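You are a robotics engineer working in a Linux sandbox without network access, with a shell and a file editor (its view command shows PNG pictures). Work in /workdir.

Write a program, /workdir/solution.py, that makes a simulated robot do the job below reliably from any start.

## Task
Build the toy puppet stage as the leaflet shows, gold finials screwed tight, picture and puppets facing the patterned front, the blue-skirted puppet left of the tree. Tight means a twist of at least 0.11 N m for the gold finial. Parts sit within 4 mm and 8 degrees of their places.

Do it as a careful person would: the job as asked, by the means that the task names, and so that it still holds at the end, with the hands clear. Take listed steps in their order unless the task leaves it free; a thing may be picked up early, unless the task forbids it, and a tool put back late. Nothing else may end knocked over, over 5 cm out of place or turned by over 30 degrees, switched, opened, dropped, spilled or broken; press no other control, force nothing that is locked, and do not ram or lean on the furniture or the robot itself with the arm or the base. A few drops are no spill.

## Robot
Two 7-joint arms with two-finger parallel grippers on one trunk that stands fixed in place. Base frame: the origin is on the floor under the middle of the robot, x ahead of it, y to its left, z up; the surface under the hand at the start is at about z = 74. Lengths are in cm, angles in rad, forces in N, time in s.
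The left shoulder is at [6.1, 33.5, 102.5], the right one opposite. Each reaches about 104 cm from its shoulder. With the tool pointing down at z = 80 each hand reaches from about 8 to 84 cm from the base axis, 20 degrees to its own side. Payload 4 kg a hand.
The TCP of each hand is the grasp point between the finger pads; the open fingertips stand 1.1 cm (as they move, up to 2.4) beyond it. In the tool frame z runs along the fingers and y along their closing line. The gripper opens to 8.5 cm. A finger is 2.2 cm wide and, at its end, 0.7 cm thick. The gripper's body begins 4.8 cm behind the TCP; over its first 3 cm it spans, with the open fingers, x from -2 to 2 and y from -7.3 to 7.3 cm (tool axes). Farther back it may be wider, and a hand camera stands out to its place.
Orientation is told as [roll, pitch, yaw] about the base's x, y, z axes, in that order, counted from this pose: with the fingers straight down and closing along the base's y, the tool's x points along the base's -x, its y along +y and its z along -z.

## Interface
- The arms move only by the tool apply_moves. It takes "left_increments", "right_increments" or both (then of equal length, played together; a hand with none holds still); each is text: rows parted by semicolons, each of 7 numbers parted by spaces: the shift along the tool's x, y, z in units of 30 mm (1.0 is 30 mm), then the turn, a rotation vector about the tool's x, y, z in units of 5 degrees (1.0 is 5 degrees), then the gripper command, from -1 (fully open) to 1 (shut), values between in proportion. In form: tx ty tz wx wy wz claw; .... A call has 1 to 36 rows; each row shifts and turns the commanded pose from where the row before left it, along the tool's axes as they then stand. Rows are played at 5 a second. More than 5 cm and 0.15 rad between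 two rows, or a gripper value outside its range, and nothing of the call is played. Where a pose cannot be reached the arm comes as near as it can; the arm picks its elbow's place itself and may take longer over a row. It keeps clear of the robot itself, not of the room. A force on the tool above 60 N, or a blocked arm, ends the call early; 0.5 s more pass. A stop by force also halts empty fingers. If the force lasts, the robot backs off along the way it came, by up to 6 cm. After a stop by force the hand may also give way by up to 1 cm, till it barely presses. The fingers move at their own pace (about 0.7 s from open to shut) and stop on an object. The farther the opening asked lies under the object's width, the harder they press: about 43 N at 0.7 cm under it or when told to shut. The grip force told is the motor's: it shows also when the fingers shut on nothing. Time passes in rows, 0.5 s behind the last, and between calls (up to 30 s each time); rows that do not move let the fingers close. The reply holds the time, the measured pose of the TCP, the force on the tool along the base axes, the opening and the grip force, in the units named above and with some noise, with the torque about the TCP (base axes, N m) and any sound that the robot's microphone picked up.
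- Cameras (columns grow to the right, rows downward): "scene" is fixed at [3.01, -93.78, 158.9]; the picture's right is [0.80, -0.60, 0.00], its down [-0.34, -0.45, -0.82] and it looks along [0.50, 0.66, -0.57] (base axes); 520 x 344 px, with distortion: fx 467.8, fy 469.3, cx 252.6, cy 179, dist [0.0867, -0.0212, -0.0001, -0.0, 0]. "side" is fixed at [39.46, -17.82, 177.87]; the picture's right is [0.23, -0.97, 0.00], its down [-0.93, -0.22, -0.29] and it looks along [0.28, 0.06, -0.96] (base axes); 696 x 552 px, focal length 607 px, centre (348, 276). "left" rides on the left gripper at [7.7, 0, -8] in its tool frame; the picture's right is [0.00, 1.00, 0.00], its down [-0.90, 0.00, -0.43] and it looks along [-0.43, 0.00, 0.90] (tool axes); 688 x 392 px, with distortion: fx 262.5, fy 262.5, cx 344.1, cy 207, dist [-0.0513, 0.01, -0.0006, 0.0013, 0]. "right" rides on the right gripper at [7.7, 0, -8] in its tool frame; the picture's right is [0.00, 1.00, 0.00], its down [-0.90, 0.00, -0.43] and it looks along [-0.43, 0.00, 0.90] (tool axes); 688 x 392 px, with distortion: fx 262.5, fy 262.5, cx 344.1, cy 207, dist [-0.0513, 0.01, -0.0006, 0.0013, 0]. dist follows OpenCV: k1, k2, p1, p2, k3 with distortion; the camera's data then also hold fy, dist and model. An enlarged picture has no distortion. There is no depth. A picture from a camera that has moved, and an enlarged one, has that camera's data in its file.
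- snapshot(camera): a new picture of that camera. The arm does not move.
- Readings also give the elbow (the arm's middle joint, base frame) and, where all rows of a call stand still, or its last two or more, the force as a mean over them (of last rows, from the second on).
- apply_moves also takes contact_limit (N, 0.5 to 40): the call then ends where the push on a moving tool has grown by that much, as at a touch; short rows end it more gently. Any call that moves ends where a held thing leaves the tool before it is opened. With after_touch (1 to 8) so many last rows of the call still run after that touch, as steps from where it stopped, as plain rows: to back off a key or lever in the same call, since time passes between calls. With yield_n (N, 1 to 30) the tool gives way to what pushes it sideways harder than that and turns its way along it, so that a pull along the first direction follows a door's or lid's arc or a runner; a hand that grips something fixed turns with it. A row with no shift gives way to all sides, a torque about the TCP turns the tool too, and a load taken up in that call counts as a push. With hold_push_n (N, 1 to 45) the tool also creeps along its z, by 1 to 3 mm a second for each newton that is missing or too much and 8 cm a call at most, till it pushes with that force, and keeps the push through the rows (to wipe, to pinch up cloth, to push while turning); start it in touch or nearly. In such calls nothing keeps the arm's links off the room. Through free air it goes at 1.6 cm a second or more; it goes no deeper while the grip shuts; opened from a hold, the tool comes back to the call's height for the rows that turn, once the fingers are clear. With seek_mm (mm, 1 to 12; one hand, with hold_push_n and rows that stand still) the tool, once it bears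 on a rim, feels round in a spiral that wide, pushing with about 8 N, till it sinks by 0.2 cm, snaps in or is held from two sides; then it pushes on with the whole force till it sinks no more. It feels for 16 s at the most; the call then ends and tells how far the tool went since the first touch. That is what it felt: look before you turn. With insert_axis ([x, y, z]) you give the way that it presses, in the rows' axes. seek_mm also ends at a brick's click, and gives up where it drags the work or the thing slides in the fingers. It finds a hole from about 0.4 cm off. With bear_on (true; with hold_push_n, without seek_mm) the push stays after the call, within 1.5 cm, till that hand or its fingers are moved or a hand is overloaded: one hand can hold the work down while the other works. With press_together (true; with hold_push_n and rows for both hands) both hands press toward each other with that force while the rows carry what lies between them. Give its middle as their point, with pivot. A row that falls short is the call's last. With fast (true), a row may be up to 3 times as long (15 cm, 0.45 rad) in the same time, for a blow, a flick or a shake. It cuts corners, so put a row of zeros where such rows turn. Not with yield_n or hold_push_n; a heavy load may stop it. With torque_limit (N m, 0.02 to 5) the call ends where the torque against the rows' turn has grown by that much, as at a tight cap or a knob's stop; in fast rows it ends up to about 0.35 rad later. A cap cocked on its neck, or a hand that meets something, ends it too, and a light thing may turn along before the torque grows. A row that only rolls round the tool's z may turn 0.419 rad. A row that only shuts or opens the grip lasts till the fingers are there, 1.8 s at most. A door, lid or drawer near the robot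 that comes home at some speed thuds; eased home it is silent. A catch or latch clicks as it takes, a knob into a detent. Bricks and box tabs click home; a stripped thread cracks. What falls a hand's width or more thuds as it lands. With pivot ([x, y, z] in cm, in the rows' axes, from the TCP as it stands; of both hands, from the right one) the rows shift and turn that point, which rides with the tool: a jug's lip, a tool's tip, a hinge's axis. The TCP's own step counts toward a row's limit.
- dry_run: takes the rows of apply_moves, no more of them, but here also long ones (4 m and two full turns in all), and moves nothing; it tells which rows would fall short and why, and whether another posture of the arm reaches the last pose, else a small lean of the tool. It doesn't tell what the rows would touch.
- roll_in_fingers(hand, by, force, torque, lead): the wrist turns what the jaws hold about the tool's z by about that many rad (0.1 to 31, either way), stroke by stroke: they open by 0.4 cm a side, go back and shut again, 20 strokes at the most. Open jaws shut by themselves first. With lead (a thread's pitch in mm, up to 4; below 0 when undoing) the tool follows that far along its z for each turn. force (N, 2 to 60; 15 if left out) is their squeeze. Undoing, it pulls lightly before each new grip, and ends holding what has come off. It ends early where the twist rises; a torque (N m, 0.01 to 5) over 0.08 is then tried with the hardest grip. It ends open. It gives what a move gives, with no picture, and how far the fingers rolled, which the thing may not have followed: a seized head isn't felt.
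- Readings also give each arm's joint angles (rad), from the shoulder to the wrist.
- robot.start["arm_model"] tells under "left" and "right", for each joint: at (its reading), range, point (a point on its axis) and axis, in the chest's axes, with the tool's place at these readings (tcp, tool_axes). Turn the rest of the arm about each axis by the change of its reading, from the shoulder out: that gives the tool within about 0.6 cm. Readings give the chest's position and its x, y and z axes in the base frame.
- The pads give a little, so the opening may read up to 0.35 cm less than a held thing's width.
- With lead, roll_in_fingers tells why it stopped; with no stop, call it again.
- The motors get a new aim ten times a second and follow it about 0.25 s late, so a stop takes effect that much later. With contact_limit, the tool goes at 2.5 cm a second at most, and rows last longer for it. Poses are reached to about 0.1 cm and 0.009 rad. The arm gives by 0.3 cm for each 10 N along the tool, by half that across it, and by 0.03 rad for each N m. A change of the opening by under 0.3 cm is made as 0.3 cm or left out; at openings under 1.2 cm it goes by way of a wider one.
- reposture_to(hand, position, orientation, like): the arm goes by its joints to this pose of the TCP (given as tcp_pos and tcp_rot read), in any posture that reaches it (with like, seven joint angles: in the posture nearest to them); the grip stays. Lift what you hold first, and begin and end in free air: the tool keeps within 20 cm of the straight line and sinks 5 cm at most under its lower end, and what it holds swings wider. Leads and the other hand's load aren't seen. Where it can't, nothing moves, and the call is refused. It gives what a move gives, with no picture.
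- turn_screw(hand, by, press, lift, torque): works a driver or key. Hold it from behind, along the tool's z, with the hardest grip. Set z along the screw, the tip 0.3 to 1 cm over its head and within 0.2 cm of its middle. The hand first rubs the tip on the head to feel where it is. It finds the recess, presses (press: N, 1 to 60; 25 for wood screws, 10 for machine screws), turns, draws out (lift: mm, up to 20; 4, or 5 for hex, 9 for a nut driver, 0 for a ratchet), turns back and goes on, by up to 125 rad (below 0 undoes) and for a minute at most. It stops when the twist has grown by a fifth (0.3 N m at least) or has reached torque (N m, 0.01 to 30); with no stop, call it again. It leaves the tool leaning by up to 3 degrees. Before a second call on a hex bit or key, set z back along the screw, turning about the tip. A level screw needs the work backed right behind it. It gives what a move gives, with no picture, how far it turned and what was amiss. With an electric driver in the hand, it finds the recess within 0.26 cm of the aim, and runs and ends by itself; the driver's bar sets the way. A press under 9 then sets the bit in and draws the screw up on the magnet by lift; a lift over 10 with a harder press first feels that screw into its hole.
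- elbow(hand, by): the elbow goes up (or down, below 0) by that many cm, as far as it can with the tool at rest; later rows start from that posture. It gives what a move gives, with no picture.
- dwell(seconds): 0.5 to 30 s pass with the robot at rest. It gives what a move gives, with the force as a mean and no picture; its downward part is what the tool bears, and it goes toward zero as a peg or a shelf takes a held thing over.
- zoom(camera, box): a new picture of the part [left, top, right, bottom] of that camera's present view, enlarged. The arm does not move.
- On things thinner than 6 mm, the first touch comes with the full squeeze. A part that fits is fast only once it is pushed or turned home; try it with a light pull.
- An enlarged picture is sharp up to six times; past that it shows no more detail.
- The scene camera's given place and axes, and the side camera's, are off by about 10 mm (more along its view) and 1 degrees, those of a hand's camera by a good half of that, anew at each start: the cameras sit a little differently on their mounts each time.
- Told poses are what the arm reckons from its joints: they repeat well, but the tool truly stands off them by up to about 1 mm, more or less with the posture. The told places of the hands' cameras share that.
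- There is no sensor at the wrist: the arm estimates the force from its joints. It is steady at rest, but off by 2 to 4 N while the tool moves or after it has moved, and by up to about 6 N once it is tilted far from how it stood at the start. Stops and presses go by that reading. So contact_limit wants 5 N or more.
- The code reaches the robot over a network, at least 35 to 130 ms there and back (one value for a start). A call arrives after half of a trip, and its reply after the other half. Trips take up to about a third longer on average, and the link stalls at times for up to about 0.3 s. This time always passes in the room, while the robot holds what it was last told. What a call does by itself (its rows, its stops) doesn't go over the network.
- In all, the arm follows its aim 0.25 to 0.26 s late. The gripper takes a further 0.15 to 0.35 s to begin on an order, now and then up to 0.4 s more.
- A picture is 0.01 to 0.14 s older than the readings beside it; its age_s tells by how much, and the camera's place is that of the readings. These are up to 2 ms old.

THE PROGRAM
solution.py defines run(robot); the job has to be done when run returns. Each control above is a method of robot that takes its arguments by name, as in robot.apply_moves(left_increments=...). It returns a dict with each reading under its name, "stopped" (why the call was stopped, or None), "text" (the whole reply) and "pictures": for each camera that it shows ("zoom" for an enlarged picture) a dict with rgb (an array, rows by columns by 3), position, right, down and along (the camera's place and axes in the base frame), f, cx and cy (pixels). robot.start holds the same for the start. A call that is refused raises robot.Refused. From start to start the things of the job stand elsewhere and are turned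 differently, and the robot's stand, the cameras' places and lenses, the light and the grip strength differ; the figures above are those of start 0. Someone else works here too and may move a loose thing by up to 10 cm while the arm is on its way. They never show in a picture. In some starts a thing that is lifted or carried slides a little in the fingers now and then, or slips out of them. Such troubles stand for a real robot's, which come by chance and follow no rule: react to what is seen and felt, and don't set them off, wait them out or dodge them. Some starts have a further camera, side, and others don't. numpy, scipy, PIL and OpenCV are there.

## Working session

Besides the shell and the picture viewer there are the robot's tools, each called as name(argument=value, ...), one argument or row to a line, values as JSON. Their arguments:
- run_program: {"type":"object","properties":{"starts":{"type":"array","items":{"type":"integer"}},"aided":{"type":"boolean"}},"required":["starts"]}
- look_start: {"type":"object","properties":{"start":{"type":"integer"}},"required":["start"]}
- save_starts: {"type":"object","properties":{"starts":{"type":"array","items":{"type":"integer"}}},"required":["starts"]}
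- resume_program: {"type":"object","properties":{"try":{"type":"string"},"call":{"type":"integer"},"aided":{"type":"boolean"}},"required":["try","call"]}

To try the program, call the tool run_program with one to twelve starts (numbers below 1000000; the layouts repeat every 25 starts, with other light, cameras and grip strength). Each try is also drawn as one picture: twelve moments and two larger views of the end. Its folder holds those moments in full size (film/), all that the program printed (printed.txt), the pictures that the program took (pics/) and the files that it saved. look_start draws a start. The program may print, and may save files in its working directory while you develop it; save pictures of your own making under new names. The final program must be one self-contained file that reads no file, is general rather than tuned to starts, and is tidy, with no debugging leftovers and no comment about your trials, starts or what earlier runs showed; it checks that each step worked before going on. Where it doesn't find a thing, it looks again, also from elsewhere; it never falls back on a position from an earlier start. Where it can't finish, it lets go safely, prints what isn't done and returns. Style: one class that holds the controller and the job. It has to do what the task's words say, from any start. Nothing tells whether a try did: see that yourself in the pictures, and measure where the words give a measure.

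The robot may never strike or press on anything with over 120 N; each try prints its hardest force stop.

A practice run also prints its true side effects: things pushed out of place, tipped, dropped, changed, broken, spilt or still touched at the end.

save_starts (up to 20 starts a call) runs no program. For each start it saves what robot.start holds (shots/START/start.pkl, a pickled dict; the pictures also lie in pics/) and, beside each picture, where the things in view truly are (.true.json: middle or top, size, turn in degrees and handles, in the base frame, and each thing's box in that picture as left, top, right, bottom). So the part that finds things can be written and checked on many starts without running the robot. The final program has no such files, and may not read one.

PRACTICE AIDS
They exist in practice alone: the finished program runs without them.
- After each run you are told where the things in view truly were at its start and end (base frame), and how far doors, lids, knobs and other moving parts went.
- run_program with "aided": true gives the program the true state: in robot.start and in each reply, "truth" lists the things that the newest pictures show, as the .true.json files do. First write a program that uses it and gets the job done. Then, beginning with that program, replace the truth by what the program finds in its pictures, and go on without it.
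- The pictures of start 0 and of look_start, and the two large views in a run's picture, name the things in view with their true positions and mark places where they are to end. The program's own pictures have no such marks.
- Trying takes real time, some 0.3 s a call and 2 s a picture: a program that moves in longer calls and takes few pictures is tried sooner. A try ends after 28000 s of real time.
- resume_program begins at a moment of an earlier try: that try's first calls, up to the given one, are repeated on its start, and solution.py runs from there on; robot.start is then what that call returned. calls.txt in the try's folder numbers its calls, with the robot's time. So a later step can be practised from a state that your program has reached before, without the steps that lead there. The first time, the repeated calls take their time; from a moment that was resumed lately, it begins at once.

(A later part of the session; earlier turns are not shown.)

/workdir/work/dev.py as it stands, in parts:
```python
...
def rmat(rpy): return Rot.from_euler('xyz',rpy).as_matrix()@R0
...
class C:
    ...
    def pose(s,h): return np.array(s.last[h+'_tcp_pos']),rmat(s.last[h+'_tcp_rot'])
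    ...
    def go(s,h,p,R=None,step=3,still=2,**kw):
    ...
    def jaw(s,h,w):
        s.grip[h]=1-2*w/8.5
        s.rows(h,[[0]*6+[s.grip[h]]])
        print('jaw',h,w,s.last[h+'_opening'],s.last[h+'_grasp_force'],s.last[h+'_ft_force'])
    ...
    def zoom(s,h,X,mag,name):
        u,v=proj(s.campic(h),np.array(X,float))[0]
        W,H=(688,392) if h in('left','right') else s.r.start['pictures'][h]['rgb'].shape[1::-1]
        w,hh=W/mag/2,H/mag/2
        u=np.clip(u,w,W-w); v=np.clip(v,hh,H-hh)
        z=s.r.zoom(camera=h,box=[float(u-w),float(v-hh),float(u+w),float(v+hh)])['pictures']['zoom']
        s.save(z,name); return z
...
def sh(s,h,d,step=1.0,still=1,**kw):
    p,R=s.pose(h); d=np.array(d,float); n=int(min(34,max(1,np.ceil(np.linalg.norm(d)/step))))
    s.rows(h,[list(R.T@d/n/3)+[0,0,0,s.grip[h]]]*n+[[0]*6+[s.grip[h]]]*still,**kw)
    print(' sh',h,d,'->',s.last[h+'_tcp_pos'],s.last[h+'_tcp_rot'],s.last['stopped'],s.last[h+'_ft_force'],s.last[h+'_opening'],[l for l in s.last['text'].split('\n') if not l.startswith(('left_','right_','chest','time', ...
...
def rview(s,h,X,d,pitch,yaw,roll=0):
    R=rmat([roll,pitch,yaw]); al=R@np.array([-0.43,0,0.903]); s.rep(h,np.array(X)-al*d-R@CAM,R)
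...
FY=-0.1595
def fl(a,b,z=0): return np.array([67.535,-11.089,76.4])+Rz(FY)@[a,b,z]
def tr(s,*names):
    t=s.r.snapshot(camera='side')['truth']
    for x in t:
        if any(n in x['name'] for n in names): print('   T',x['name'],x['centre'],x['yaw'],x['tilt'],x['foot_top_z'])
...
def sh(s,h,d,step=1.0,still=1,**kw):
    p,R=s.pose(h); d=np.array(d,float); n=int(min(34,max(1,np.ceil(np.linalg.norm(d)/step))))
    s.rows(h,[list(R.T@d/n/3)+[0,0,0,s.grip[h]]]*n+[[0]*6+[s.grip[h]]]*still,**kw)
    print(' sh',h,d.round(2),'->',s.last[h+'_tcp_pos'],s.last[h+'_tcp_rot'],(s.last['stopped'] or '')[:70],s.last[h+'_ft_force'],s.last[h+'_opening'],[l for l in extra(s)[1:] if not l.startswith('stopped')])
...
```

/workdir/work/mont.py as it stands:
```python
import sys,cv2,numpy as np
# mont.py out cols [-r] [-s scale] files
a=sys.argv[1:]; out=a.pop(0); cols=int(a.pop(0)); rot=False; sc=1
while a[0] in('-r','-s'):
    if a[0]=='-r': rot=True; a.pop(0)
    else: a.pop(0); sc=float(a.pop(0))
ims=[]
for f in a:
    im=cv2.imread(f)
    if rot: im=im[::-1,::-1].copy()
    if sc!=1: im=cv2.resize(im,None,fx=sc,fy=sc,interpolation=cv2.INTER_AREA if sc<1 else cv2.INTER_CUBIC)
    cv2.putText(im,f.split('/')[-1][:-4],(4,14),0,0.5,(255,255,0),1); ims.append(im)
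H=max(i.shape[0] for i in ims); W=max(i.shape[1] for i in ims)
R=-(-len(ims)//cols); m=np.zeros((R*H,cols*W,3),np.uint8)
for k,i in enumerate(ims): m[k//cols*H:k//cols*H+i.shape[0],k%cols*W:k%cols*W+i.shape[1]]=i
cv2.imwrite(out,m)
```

View /workdir/work/m.png

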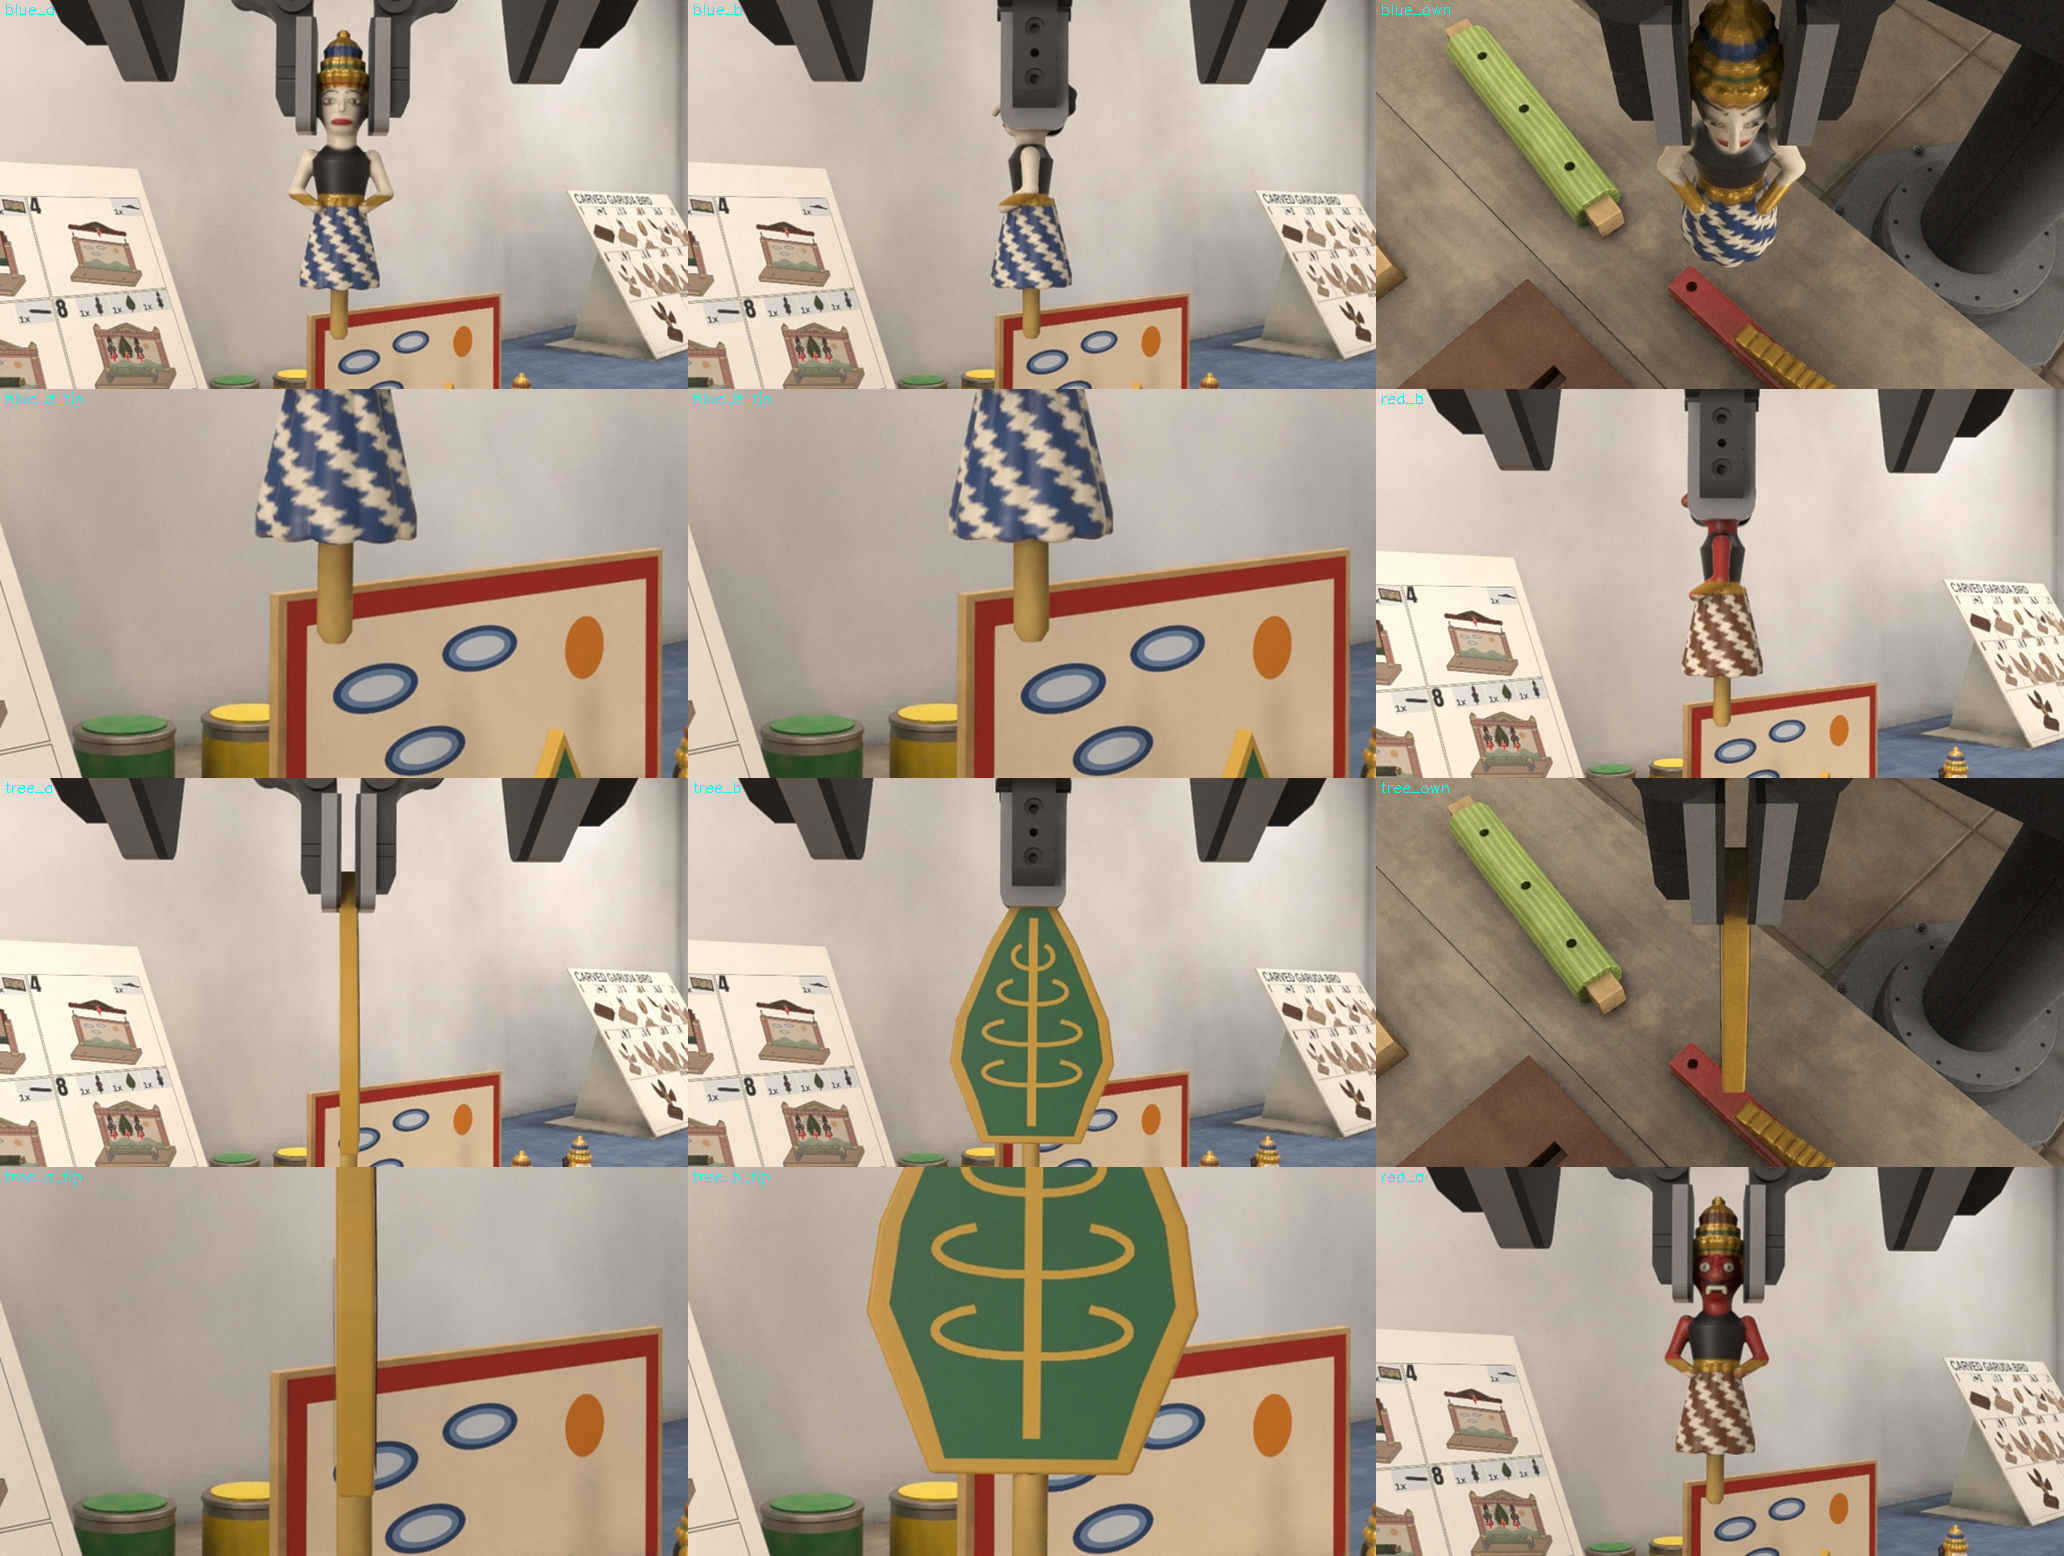

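```bash
cd /workdir; cat > solution.py <<'E'
import sys,os,time; sys.path.insert(0,'/workdir/work')
from dev import *
def run(robot):
    c=C(robot); hgt=9.78
    R=rmat([0,-0.8,FY]); H=fl(4.2,-12.5,hgt)-[.14,0,0]
    for k in range(6):
        c.go('left',H+[0,0,2.1],R)
        c.sh('left',[0,0,-2.6],step=.15,contact_limit=5); 
        if c.pose('left')[0][2]<H[2]+.3: break
        c.sh('left',[0,0,.5])
    c.jaw('left',4); c.go('left',c.pose('left')[0]-R[:,2]*8); c.go('left',[58,10,98],R); 
    P=np.array([60.1,14.7,76.55]); R=rmat([0,0,0]); c.go('left',P+[0,0,8],R); c.go('left',P,R,step=1.5); c.jaw('left',0); c.sh('left',[0,0,8],step=1)
    c.go('left',[62,-4,86],R); c.sh('left',[0,0,-6]); c.sh('left',[0,0,-1.3],step=.15,contact_limit=5); c.jaw('left',4.5); P=c.pose('left')[0]; c.sh('left',[0,0,15],step=3)
    c.go('left',[50,25,105],R); c.tr('post','finial','floor')
    R=rmat([0,0,-np.pi/2]); c.jaw('right',4.5); c.go('right',[55,-20,102],R); c.go('right',P+[0,0,15],R); c.go('right',P+[0,0,5],R); c.go('right',P,R,step=1); c.jaw('right',0); c.sh('right',[0,0,8],step=1)
    c.go('right',[60,-15,100],R);  S=fl(4.2,-12.5,17.8); c.go('right',S+[0,0,2.55+1],R);c.go('right',S+[0,0,2.55+.5],R); print(c.last['right_joint angles'])
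    c.zoom('right',S+[0,0,1],3,'own')
    c.rview('left',S,30,-1.0,-.75); c.zoom('left',S+[0,0,.5],6,'obs'); c.tr('post','finial','floor')
E
```

```text
(no output)
```

resume_program(
  try="007_start0",
  call=11,
  aided=true,
)

```text
start 0: the program ran to its end; ended at 110 s after 30 calls; force stops 0; side effects: stage finial1 is still touched; picture: runs/011_start0/film.png
truly, at the start (base frame, cm): stage floor middle [67.5, -11.0, 75.2], turned -99.0 degrees; grooved stage post middle [82.1, 26.4, 84.2], turned -86.0 degrees; black trestle middle [72.1, 25.8, 77.4], turned -86.0 degrees; grooved stage post middle [82.7, 16.4, 84.2], turned 94.0 degrees; black trestle middle [72.7, 15.8, 77.4], turned -86.0 degrees; painted backdrop middle [73.1, -47.1, 81.8], turned -101.0 degrees; carved gable middle [54.9, -4.1, 76.7], turned -99.0 degrees; green banana trunk middle [49.6, -32.6, 75.4], turned -107.0 degrees; blue-skirted little puppet middle [61.1, -52.9, 79.7], turned -101.0 degrees; leaf-shaped tree middle [64.4, -36.2, 80.0], turned -101.0 degrees; red-faced little puppet middle [62.6, -44.5, 79.7], turned -101.0 degrees; gold finial middle [54.9, 29.1, 75.5], turned -133.0 degrees; gold finial middle [60.1, 14.7, 75.5], turned -102.0 degrees
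truly, at the end (base frame, cm): stage floor middle [67.6, -11.0, 75.2], turned -99.0 degrees; grooved stage post middle [82.1, 26.4, 84.2], turned -86.0 degrees; black trestle middle [72.1, 25.8, 77.4], turned -86.0 degrees; grooved stage post middle [69.6, -24.1, 84.4], turned 81.0 degrees; black trestle middle [72.7, 15.8, 77.4], turned -86.0 degrees; painted backdrop middle [73.1, -47.1, 81.8], turned -101.0 degrees; carved gable middle [54.9, -4.1, 76.7], turned -99.0 degrees; green banana trunk middle [49.6, -32.6, 75.4], turned -107.0 degrees; blue-skirted little puppet middle [61.1, -52.9, 79.7], turned -101.0 degrees; leaf-shaped tree middle [64.4, -36.2, 80.0], turned -101.0 degrees; red-faced little puppet middle [62.6, -44.5, 79.7], turned -101.0 degrees; gold finial middle [54.9, 29.1, 75.5], turned -133.0 degrees; gold finial middle [69.7, -24.0, 96.3], turned -101.0 degrees; stage leaflet middle [92.9, -14.6, 87.3], turned -98.0 degrees; figure holder middle [67.2, -45.9, 75.1], turned -101.0 degrees; green paint tin middle [96.6, -50.2, 76.5], turned -99.0 degrees
0.17, 14.7, 76.57] [-0.004, -0.004, -0.005] None [0.4, -1.6, 1.5] 3.97 
jaw left 0 2.52 42.6 [0.5, -1.4, 1.5]
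 sh left [0. 0. 8.] -> [60.13, 14.71, 84.6] [-0.004, -0.004, -0.005]  [0.8, -0.1, -2.6] 2.52 []
left [62. -4. 86.] -> [62.07, -3.98, 85.97] [-0.003, 0.0, 0.004] None [0.8, 1.0, -0.4] 2.52 
 sh left [ 0.  0. -6.] -> [61.99, -3.96, 79.93] [-0.002, 0.0, 0.004]  [0.0, -0.8, 2.4] 2.52 []
 sh left [ 0.   0.  -1.3] -> [62.02, -4.0, 78.91] [-0.002, 0.0, 0.004]  [-0.4, 0.1, 5.7] 2.52 []
jaw left 4.5 4.47 0.0 [-0.1, -1.4, -0.1]
 sh left [ 0.  0. 15.] -> [62.09, -4.08, 93.72] [0.0, 0.002, 0.002]  [0.5, -0.5, -0.7] 4.47 []
left [ 50.  25. 105.] -> [49.92, 25.01, 105.05] [0.0, 0.002, 0.004] None [0.6, -0.8, -0.4] 4.47 
   T stage floor [67.6, -11.0, 75.2] -99.0 0 [74.0, 76.4]
   T grooved stage post [82.1, 26.4, 84.2] -86.0 0 [74.5, 94.0]
   T grooved stage post [69.6, -24.1, 84.4] 81.0 0 [74.7, 94.2]
   T gold finial [54.9, 29.1, 75.5] -133.0 0 [74.0, 76.9]
   T gold finial [61.9, -4.0, 77.8] -101.0 0 [76.4, 79.3]
   T post holder [76.9, 21.1, 75.1] -86.0 0 [74.0, 76.2]
jaw right 4.5 4.52 0.0 [0.3, -0.1, 0.6]
right [ 55. -20. 102.] -> [54.98, -20.01, 102.02] [0.003, 0.002, -1.567] None [-0.1, -1.5, 1.0] 4.52 
right [62.02 -3.98 93.71] -> [62.06, -4.02, 93.64] [-0.005, 0.0, -1.578] None [-0.4, -0.1, 0.2] 4.52 
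right [62.02 -3.98 83.71] -> [62.05, -4.03, 83.7] [-0.003, 0.0, -1.569] None [-0.9, -1.5, 1.3] 4.52 
right [62.02 -3.98 78.71] -> [62.0, -3.95, 78.71] [0.003, -0.005, -1.569] None [-0.7, -0.8, 1.3] 4.52 
jaw right 0 2.49 42.8 [-0.6, -1.1, 3.1]
 sh right [0. 0. 8.] -> [62.03, -3.92, 86.78] [0.007, -0.003, -1.569]  [-1.9, -0.3, 0.6] 2.49 []
right [ 60. -15. 100.] -> [60.08, -15.03, 99.94] [-0.004, -0.002, -1.567] None [0.8, -0.8, 1.2] 2.49 
right [ 69.7  -24.1   97.75] -> [69.67, -24.16, 97.72] [0.002, 0.005, -1.576] None [-0.4, -0.2, 1.3] 2.49 
right [ 69.7  -24.1   97.25] -> [69.71, -24.05, 97.25] [-0.003, -0.002, -1.567] None [-0.1, -0.5, 1.9] 2.49 
[0.023, 0.934, -0.4, 0.668, 0.319, 1.583, 1.309]
rep left [ 55.9 -11.2 100.1] [ 0.26  0.56 -0.65  1.91 -0.76 -0.36 -2.18] [0.244, 0.578, -0.672, 1.899, -0.763, -0.372, -2.162] [55.85, -11.27, 100.17] 110.1 None
   T stage floor [67.6, -11.0, 75.2] -99.0 0 [74.0, 76.4]
   T grooved stage post [82.1, 26.4, 84.2] -86.0 0 [74.5, 94.0]
   T grooved stage post [69.6, -24.1, 84.4] 81.0 0 [74.7, 94.2]
   T gold finial [54.9, 29.1, 75.5] -133.0 0 [74.0, 76.9]
   T gold finial [69.7, -24.0, 96.3] -101.0 0 [94.8, 97.7]
```

```bash
cd /workdir; cat runs/011*/printed.txt | cut -c1-200; tail -4 runs/011*/calls.txt; cd runs/011*;  python3 ../../work/mont.py /workdir/work/m.png 2 -r own.png obs.png
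```

```text
left [ 69.56 -24.1   88.28] -> [69.59, -24.11, 88.3] [0.003, -0.798, -0.164] None [0.1, 0.2, 0.1] 2.0 
 sh left [ 0.   0.  -2.6] -> [69.61, -24.12, 86.19] [0.003, -0.798, -0.166] stopped in row 19 (left hand): the force on the tool changed by as muc [1.2, -0.6, 1.6] 2.0 []
jaw left 4 3.97 0.0 [1.0, -0.4, 0.4]
left [ 63.94 -23.21  91.74] -> [63.91, -23.26, 91.75] [0.003, -0.798, -0.166] None [0.6, -1.4, -0.8] 3.97 
left [58. 10. 98.] -> [58.0, 10.07, 98.03] [0.003, -0.801, -0.159] None [1.6, -2.4, -1.2] 3.97 
left [60.1  14.7  84.55] -> [60.07, 14.68, 84.5] [0.002, 0.002, 0.002] None [1.2, 0.3, 0.6] 3.97 
left [60.1  14.7  76.55] -> [60.17, 14.7, 76.57] [-0.004, -0.004, -0.005] None [0.4, -1.6, 1.5] 3.97 
jaw left 0 2.52 42.6 [0.5, -1.4, 1.5]
 sh left [0. 0. 8.] -> [60.13, 14.71, 84.6] [-0.004, -0.004, -0.005]  [0.8, -0.1, -2.6] 2.52 []
left [62. -4. 86.] -> [62.07, -3.98, 85.97] [-0.003, 0.0, 0.004] None [0.8, 1.0, -0.4] 2.52 
 sh left [ 0.  0. -6.] -> [61.99, -3.96, 79.93] [-0.002, 0.0, 0.004]  [0.0, -0.8, 2.4] 2.52 []
 sh left [ 0.   0.  -1.3] -> [62.02, -4.0, 78.91] [-0.002, 0.0, 0.004]  [-0.4, 0.1, 5.7] 2.52 []
jaw left 4.5 4.47 0.0 [-0.1, -1.4, -0.1]
 sh left [ 0.  0. 15.] -> [62.09, -4.08, 93.72] [0.0, 0.002, 0.002]  [0.5, -0.5, -0.7] 4.47 []
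left [ 50.  25. 105.] -> [49.92, 25.01, 105.05] [0.0, 0.002, 0.004] None [0.6, -0.8, -0.4] 4.47 
   T stage floor [67.6, -11.0, 75.2] -99.0 0 [74.0, 76.4]
   T grooved stage post [82.1, 26.4, 84.2] -86.0 0 [74.5, 94.0]
   T grooved stage post [69.6, -24.1, 84.4] 81.0 0 [74.7, 94.2]
   T gold finial [54.9, 29.1, 75.5] -133.0 0 [74.0, 76.9]
   T gold finial [61.9, -4.0, 77.8] -101.0 0 [76.4, 79.3]
   T post holder [76.9, 21.1, 75.1] -86.0 0 [74.0, 76.2]
jaw right 4.5 4.52 0.0 [0.3, -0.1, 0.6]
right [ 55. -20. 102.] -> [54.98, -20.01, 102.02] [0.003, 0.002, -1.567] None [-0.1, -1.5, 1.0] 4.52 
right [62.02 -3.98 93.71] -> [62.06, -4.02, 93.64] [-0.005, 0.0, -1.578] None [-0.4, -0.1, 0.2] 4.52 
right [62.02 -3.98 83.71] -> [62.05, -4.03, 83.7] [-0.003, 0.0, -1.569] None [-0.9, -1.5, 1.3] 4.52 
right [62.02 -3.98 78.71] -> [62.0, -3.95, 78.71] [0.003, -0.005, -1.569] None [-0.7, -0.8, 1.3] 4.52 
jaw right 0 2.49 42.8 [-0.6, -1.1, 3.1]
 sh right [0. 0. 8.] -> [62.03, -3.92, 86.78] [0.007, -0.003, -1.569]  [-1.9, -0.3, 0.6] 2.49 []
right [ 60. -15. 100.] -> [60.08, -15.03, 99.94] [-0.004, -0.002, -1.567] None [0.8, -0.8, 1.2] 2.49 
right [ 69.7  -24.1   97.75] -> [69.67, -24.16, 97.72] [0.002, 0.005, -1.576] None [-0.4, -0.2, 1.3] 2.49 
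right [ 69.7  -24.1   97.25] -> [69.71, -24.05, 97.25] [-0.003, -0.002, -1.567] None [-0.1, -0.5, 1.9] 2.49 
[0.023, 0.934, -0.4, 0.668, 0.319, 1.583, 1.309]
rep left [ 55.9 -11.2 100.1] [ 0.26  0.56 -0.65  1.91 -0.76 -0.36 -2.18] [0.244, 0.578, -0.672, 1.899, -0.763, -0.372, -2.162] [55.85, -11.27, 100.17] 110.1 None
   T stage floor [67.6, -11.0, 75.2] -99.0 0 [74.0, 76.4]
   T grooved stage post [82.1, 26.4, 84.2] -86.0 0 [74.5, 94.0]
   T grooved stage post [69.6, -24.1, 84.4] 81.0 0 [74.7, 94.2]
   T gold finial [54.9, 29.1, 75.5] -133.0 0 [74.0, 76.9]
   T gold finial [69.7, -24.0, 96.3] -101.0 0 [94.8, 97.7]
38 95.1 s zoom
39 110.1 s reposture_to
40 110.2 s zoom
41 110.2 s snapshot
```

View /workdir/work/m.png

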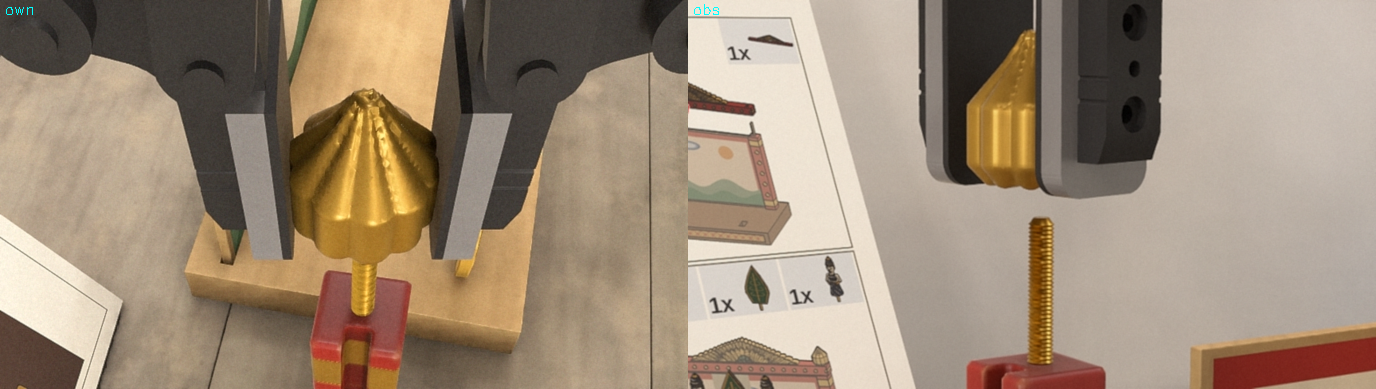

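```bash
cd /workdir; ls; ls work runs; cat work/dev.py
```

```text
pics
runs
shots
solution.py
start0
work
runs:
003_start0
004_start0
005_start0
006_start0
007_start0
008_start0
009_start0
010_start0
011_start0

work:
__pycache__
arm.py
cal0.py
cal_start0.npy
dev.py
m.png
m2.png
mont.py
side0.png
side12.png
side18.png
side24.png
side6.png
summ.py
summ.txt
t.py
import numpy as np, cv2, pickle, os
from scipy.spatial.transform import Rotation as Rot
R0=np.diag([-1.,1,-1])
def rmat(rpy): return Rot.from_euler('xyz',rpy).as_matrix()@R0
def Rz(a): return Rot.from_euler('z',a).as_matrix()
CAM=np.array([7.7,0,-8.]); 
def proj(p,X):
    X=np.atleast_2d(X)-p['position']
    c=np.stack([X@p['right'],X@p['down'],X@p['along']],1)
    x,y=c[:,0]/c[:,2],c[:,1]/c[:,2]
    if 'dist' in p:
        k1,k2,p1,p2,k3=p['dist']; r=x*x+y*y; g=1+k1*r+k2*r*r+k3*r**3
        x,y=x*g+2*p1*x*y+p2*(r+2*x*x),y*g+p1*(r+2*y*y)+2*p2*x*y
    return np.stack([p['f']*x+p['cx'],p.get('fy',p['f'])*y+p['cy']],1)
class C:
    def __init__(s,r):
        s.r=r; s.last=r.start; s.grip={h:(-1 if r.start[h+'_opening']>8 else 1) for h in('left','right')}; s.cam={}; s.n=0
    def pose(s,h): return np.array(s.last[h+'_tcp_pos']),rmat(s.last[h+'_tcp_rot'])
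    def rows(s,h,rows,**kw):
        s.last=s.r.apply_moves(**{h+'_increments':';'.join(' '.join('%.5f'%v for v in r) for r in rows)},**kw)
        return s.last
    def go(s,h,p,R=None,step=3,still=2,**kw):
        p0,Ra=s.pose(h); p=np.array(p,float)
        if R is None: R=Ra
        rv=Rot.from_matrix(Ra.T@R).as_rotvec()
        n=int(max(1,np.ceil(np.linalg.norm(p-p0)/step),np.ceil(np.linalg.norm(rv)/0.12)))
        n=min(n,36-still)
        rows=[]
        for i in range(n):
            Ri=Ra@Rot.from_rotvec(rv*i/n).as_matrix()
            rows.append(list(Ri.T@(p-p0)/n/3)+list(np.degrees(rv)/n/5)+[s.grip[h]])
        rows+= [[0]*6+[s.grip[h]]]*still
        s.rows(h,rows,**kw)
        print(h,np.round(p,2),'->',s.last[h+'_tcp_pos'],s.last[h+'_tcp_rot'],s.last['stopped'],s.last[h+'_ft_force'],s.last[h+'_opening'],s.last.get('sound',''))
    def jaw(s,h,w):
        s.grip[h]=1-2*w/8.5
        s.rows(h,[[0]*6+[s.grip[h]]])
        print('jaw',h,w,s.last[h+'_opening'],s.last[h+'_grasp_force'],s.last[h+'_ft_force'])
    def view(s,h,X,d,pitch,yaw,roll=0):
        R=rmat([roll,pitch,yaw]); al=R@np.array([-0.43,0,0.903])
        s.go(h,np.array(X)-al*d-R@CAM,R)
    def campic(s,h):
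        if h in('side','scene'): return s.r.start['pictures'][h]
        p,R=s.pose(h); q=dict(s.r.start['pictures'].get(h,dict(f=262.5,cx=344,cy=207)))
        q.update(position=p+R@CAM,right=R[:,1],down=R@np.array([-.903,0,-.43]),along=R@np.array([-.43,0,.903]))
        return q
    def zoom(s,h,X,mag,name):
        u,v=proj(s.campic(h),np.array(X,float))[0]
        W,H=(688,392) if h in('left','right') else s.r.start['pictures'][h]['rgb'].shape[1::-1]
        w,hh=W/mag/2,H/mag/2
        u=np.clip(u,w,W-w); v=np.clip(v,hh,H-hh)
        z=s.r.zoom(camera=h,box=[float(u-w),float(v-hh),float(u+w),float(v+hh)])['pictures']['zoom']
        s.save(z,name); return z
    def snap(s,h,name):
        z=s.r.snapshot(camera=h)['pictures'][h]; s.save(z,name); return z
    def save(s,z,name):
        z=dict(z); z['tcp']={h:s.pose(h) for h in('left','right')}
        pickle.dump(z,open(name+'.pkl','wb')); cv2.imwrite(name+'.png',z['rgb'][...,::-1])

X0=np.load('/workdir/work/cal_start0.npy'); DELTA={'right':X0[4:10],'left':X0[10:16]}
def corr(p,h):
    d=DELTA[h]
    R=np.stack([p['right'],p['down'],p['along']],1); U,_,V=np.linalg.svd(R); R=U@V
    q=dict(p); q['position']=p['position']+R@d[:3]; R=R@Rot.from_rotvec(d[3:6]).as_matrix()
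    q['right'],q['down'],q['along']=R.T; return q
def rect(p,h,O,U,V,ur,vr,ppc=60,grid=1):
    q=corr(p,h); u=np.arange(ur[0],ur[1],1/ppc); v=np.arange(vr[1],vr[0],-1/ppc)
    uu,vv=np.meshgrid(u,v); P=np.array(O)+uu.reshape(-1,1)*np.array(U)+vv.reshape(-1,1)*np.array(V)
    m=proj(q,P).reshape(len(v),len(u),2).astype(np.float32)
    im=cv2.remap(p['rgb'],m[...,0],m[...,1],cv2.INTER_CUBIC)[...,::-1].copy(); o=im.copy()
    for a in np.arange(np.ceil(ur[0]/grid)*grid,ur[1],grid):
        x=int(round((a-ur[0])*ppc)); cv2.line(o,(x,0),(x,len(v)),(255,255,0),1); cv2.putText(im,'%g'%a,(x+2,len(v)-4),0,.4,(255,255,0),1)
    for a in np.arange(np.ceil(vr[0]/grid)*grid,vr[1],grid):
        y=int(round((vr[1]-a)*ppc)); cv2.line(o,(0,y),(len(u),y),(255,255,0),1); cv2.putText(im,'%g'%a,(2,y-2),0,.4,(255,255,0),1)
    return cv2.addWeighted(im,.7,o,.3,0)
def truth(r,name): return [t for t in r['truth'] if name in t['name']]
def sh(s,h,d,step=1.0,still=1,**kw):
    p,R=s.pose(h); d=np.array(d,float); n=int(min(34,max(1,np.ceil(np.linalg.norm(d)/step))))
    s.rows(h,[list(R.T@d/n/3)+[0,0,0,s.grip[h]]]*n+[[0]*6+[s.grip[h]]]*still,**kw)
    print(' sh',h,d,'->',s.last[h+'_tcp_pos'],s.last[h+'_tcp_rot'],s.last['stopped'],s.last[h+'_ft_force'],s.last[h+'_opening'],[l for l in s.last['text'].split('\n') if not l.startswith(('left_','right_','chest','time','left j','right j'))])
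C.sh=sh
def fine(s,h,p,R=None,tol=.04):
    for i in range(6):
        if np.linalg.norm(s.pose(h)[0]-p)<tol: break
        s.go(h,p,R,still=1)
C.fine=fine
from arm import Arm
def rep(s,h,p,R):
    a=Arm(pickle.load(open('/workdir/shots/0/start.pkl','rb')),h); p=np.array(p,float); q=a.best(h,p,R)
    s.last=s.r.reposture_to(hand=h,position=[float(v) for v in p],orientation=[float(v) for v in Rot.from_matrix(R@R0).as_euler('xyz')],like=[float(v) for v in q])
    print('rep',h,p.round(1),q.round(2),s.last[h+'_joint angles'],s.last[h+'_tcp_pos'],s.last['time'],s.last['stopped'])
C.rep=rep
def rview(s,h,X,d,pitch,yaw,roll=0):
    R=rmat([roll,pitch,yaw]); al=R@np.array([-0.43,0,0.903]); s.rep(h,np.array(X)-al*d-R@CAM,R)
C.rview=rview
FY=-0.1595
def fl(a,b,z=0): return np.array([67.535,-11.089,76.4])+Rz(FY)@[a,b,z]
def tr(s,*names):
    t=s.r.snapshot(camera='side')['truth']
    for x in t:
        if any(n in x['name'] for n in names): print('   T',x['name'],x['centre'],x['yaw'],x['tilt'],x['foot_top_z'])
C.tr=tr
def extra(s): return [l[:260] for l in s.last['text'].split('\n') if not l.startswith(('left_','right_','chest','left j','right j'))]
def seek(s,h,mm=4,n=8,rows=3,axis=(0,0,-1)):
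    p,R=s.pose(h); t=s.last['time']
    s.rows(h,[[0]*6+[s.grip[h]]]*rows,hold_push_n=n,seek_mm=mm,insert_axis=[float(v) for v in R.T@np.array(axis,float)])
    print(' seek',h,round(s.last['time']-t,1),(s.pose(h)[0]-p).round(2),s.last[h+'_tcp_rot'],s.last[h+'_ft_force'],extra(s))
C.seek=seek
def sh(s,h,d,step=1.0,still=1,**kw):
    p,R=s.pose(h); d=np.array(d,float); n=int(min(34,max(1,np.ceil(np.linalg.norm(d)/step))))
    s.rows(h,[list(R.T@d/n/3)+[0,0,0,s.grip[h]]]*n+[[0]*6+[s.grip[h]]]*still,**kw)
    print(' sh',h,d.round(2),'->',s.last[h+'_tcp_pos'],s.last[h+'_tcp_rot'],(s.last['stopped'] or '')[:70],s.last[h+'_ft_force'],s.last[h+'_opening'],[l for l in extra(s)[1:] if not l.startswith('stopped')])
C.sh=sh
np.set_printoptions(precision=3,suppress=True)
```

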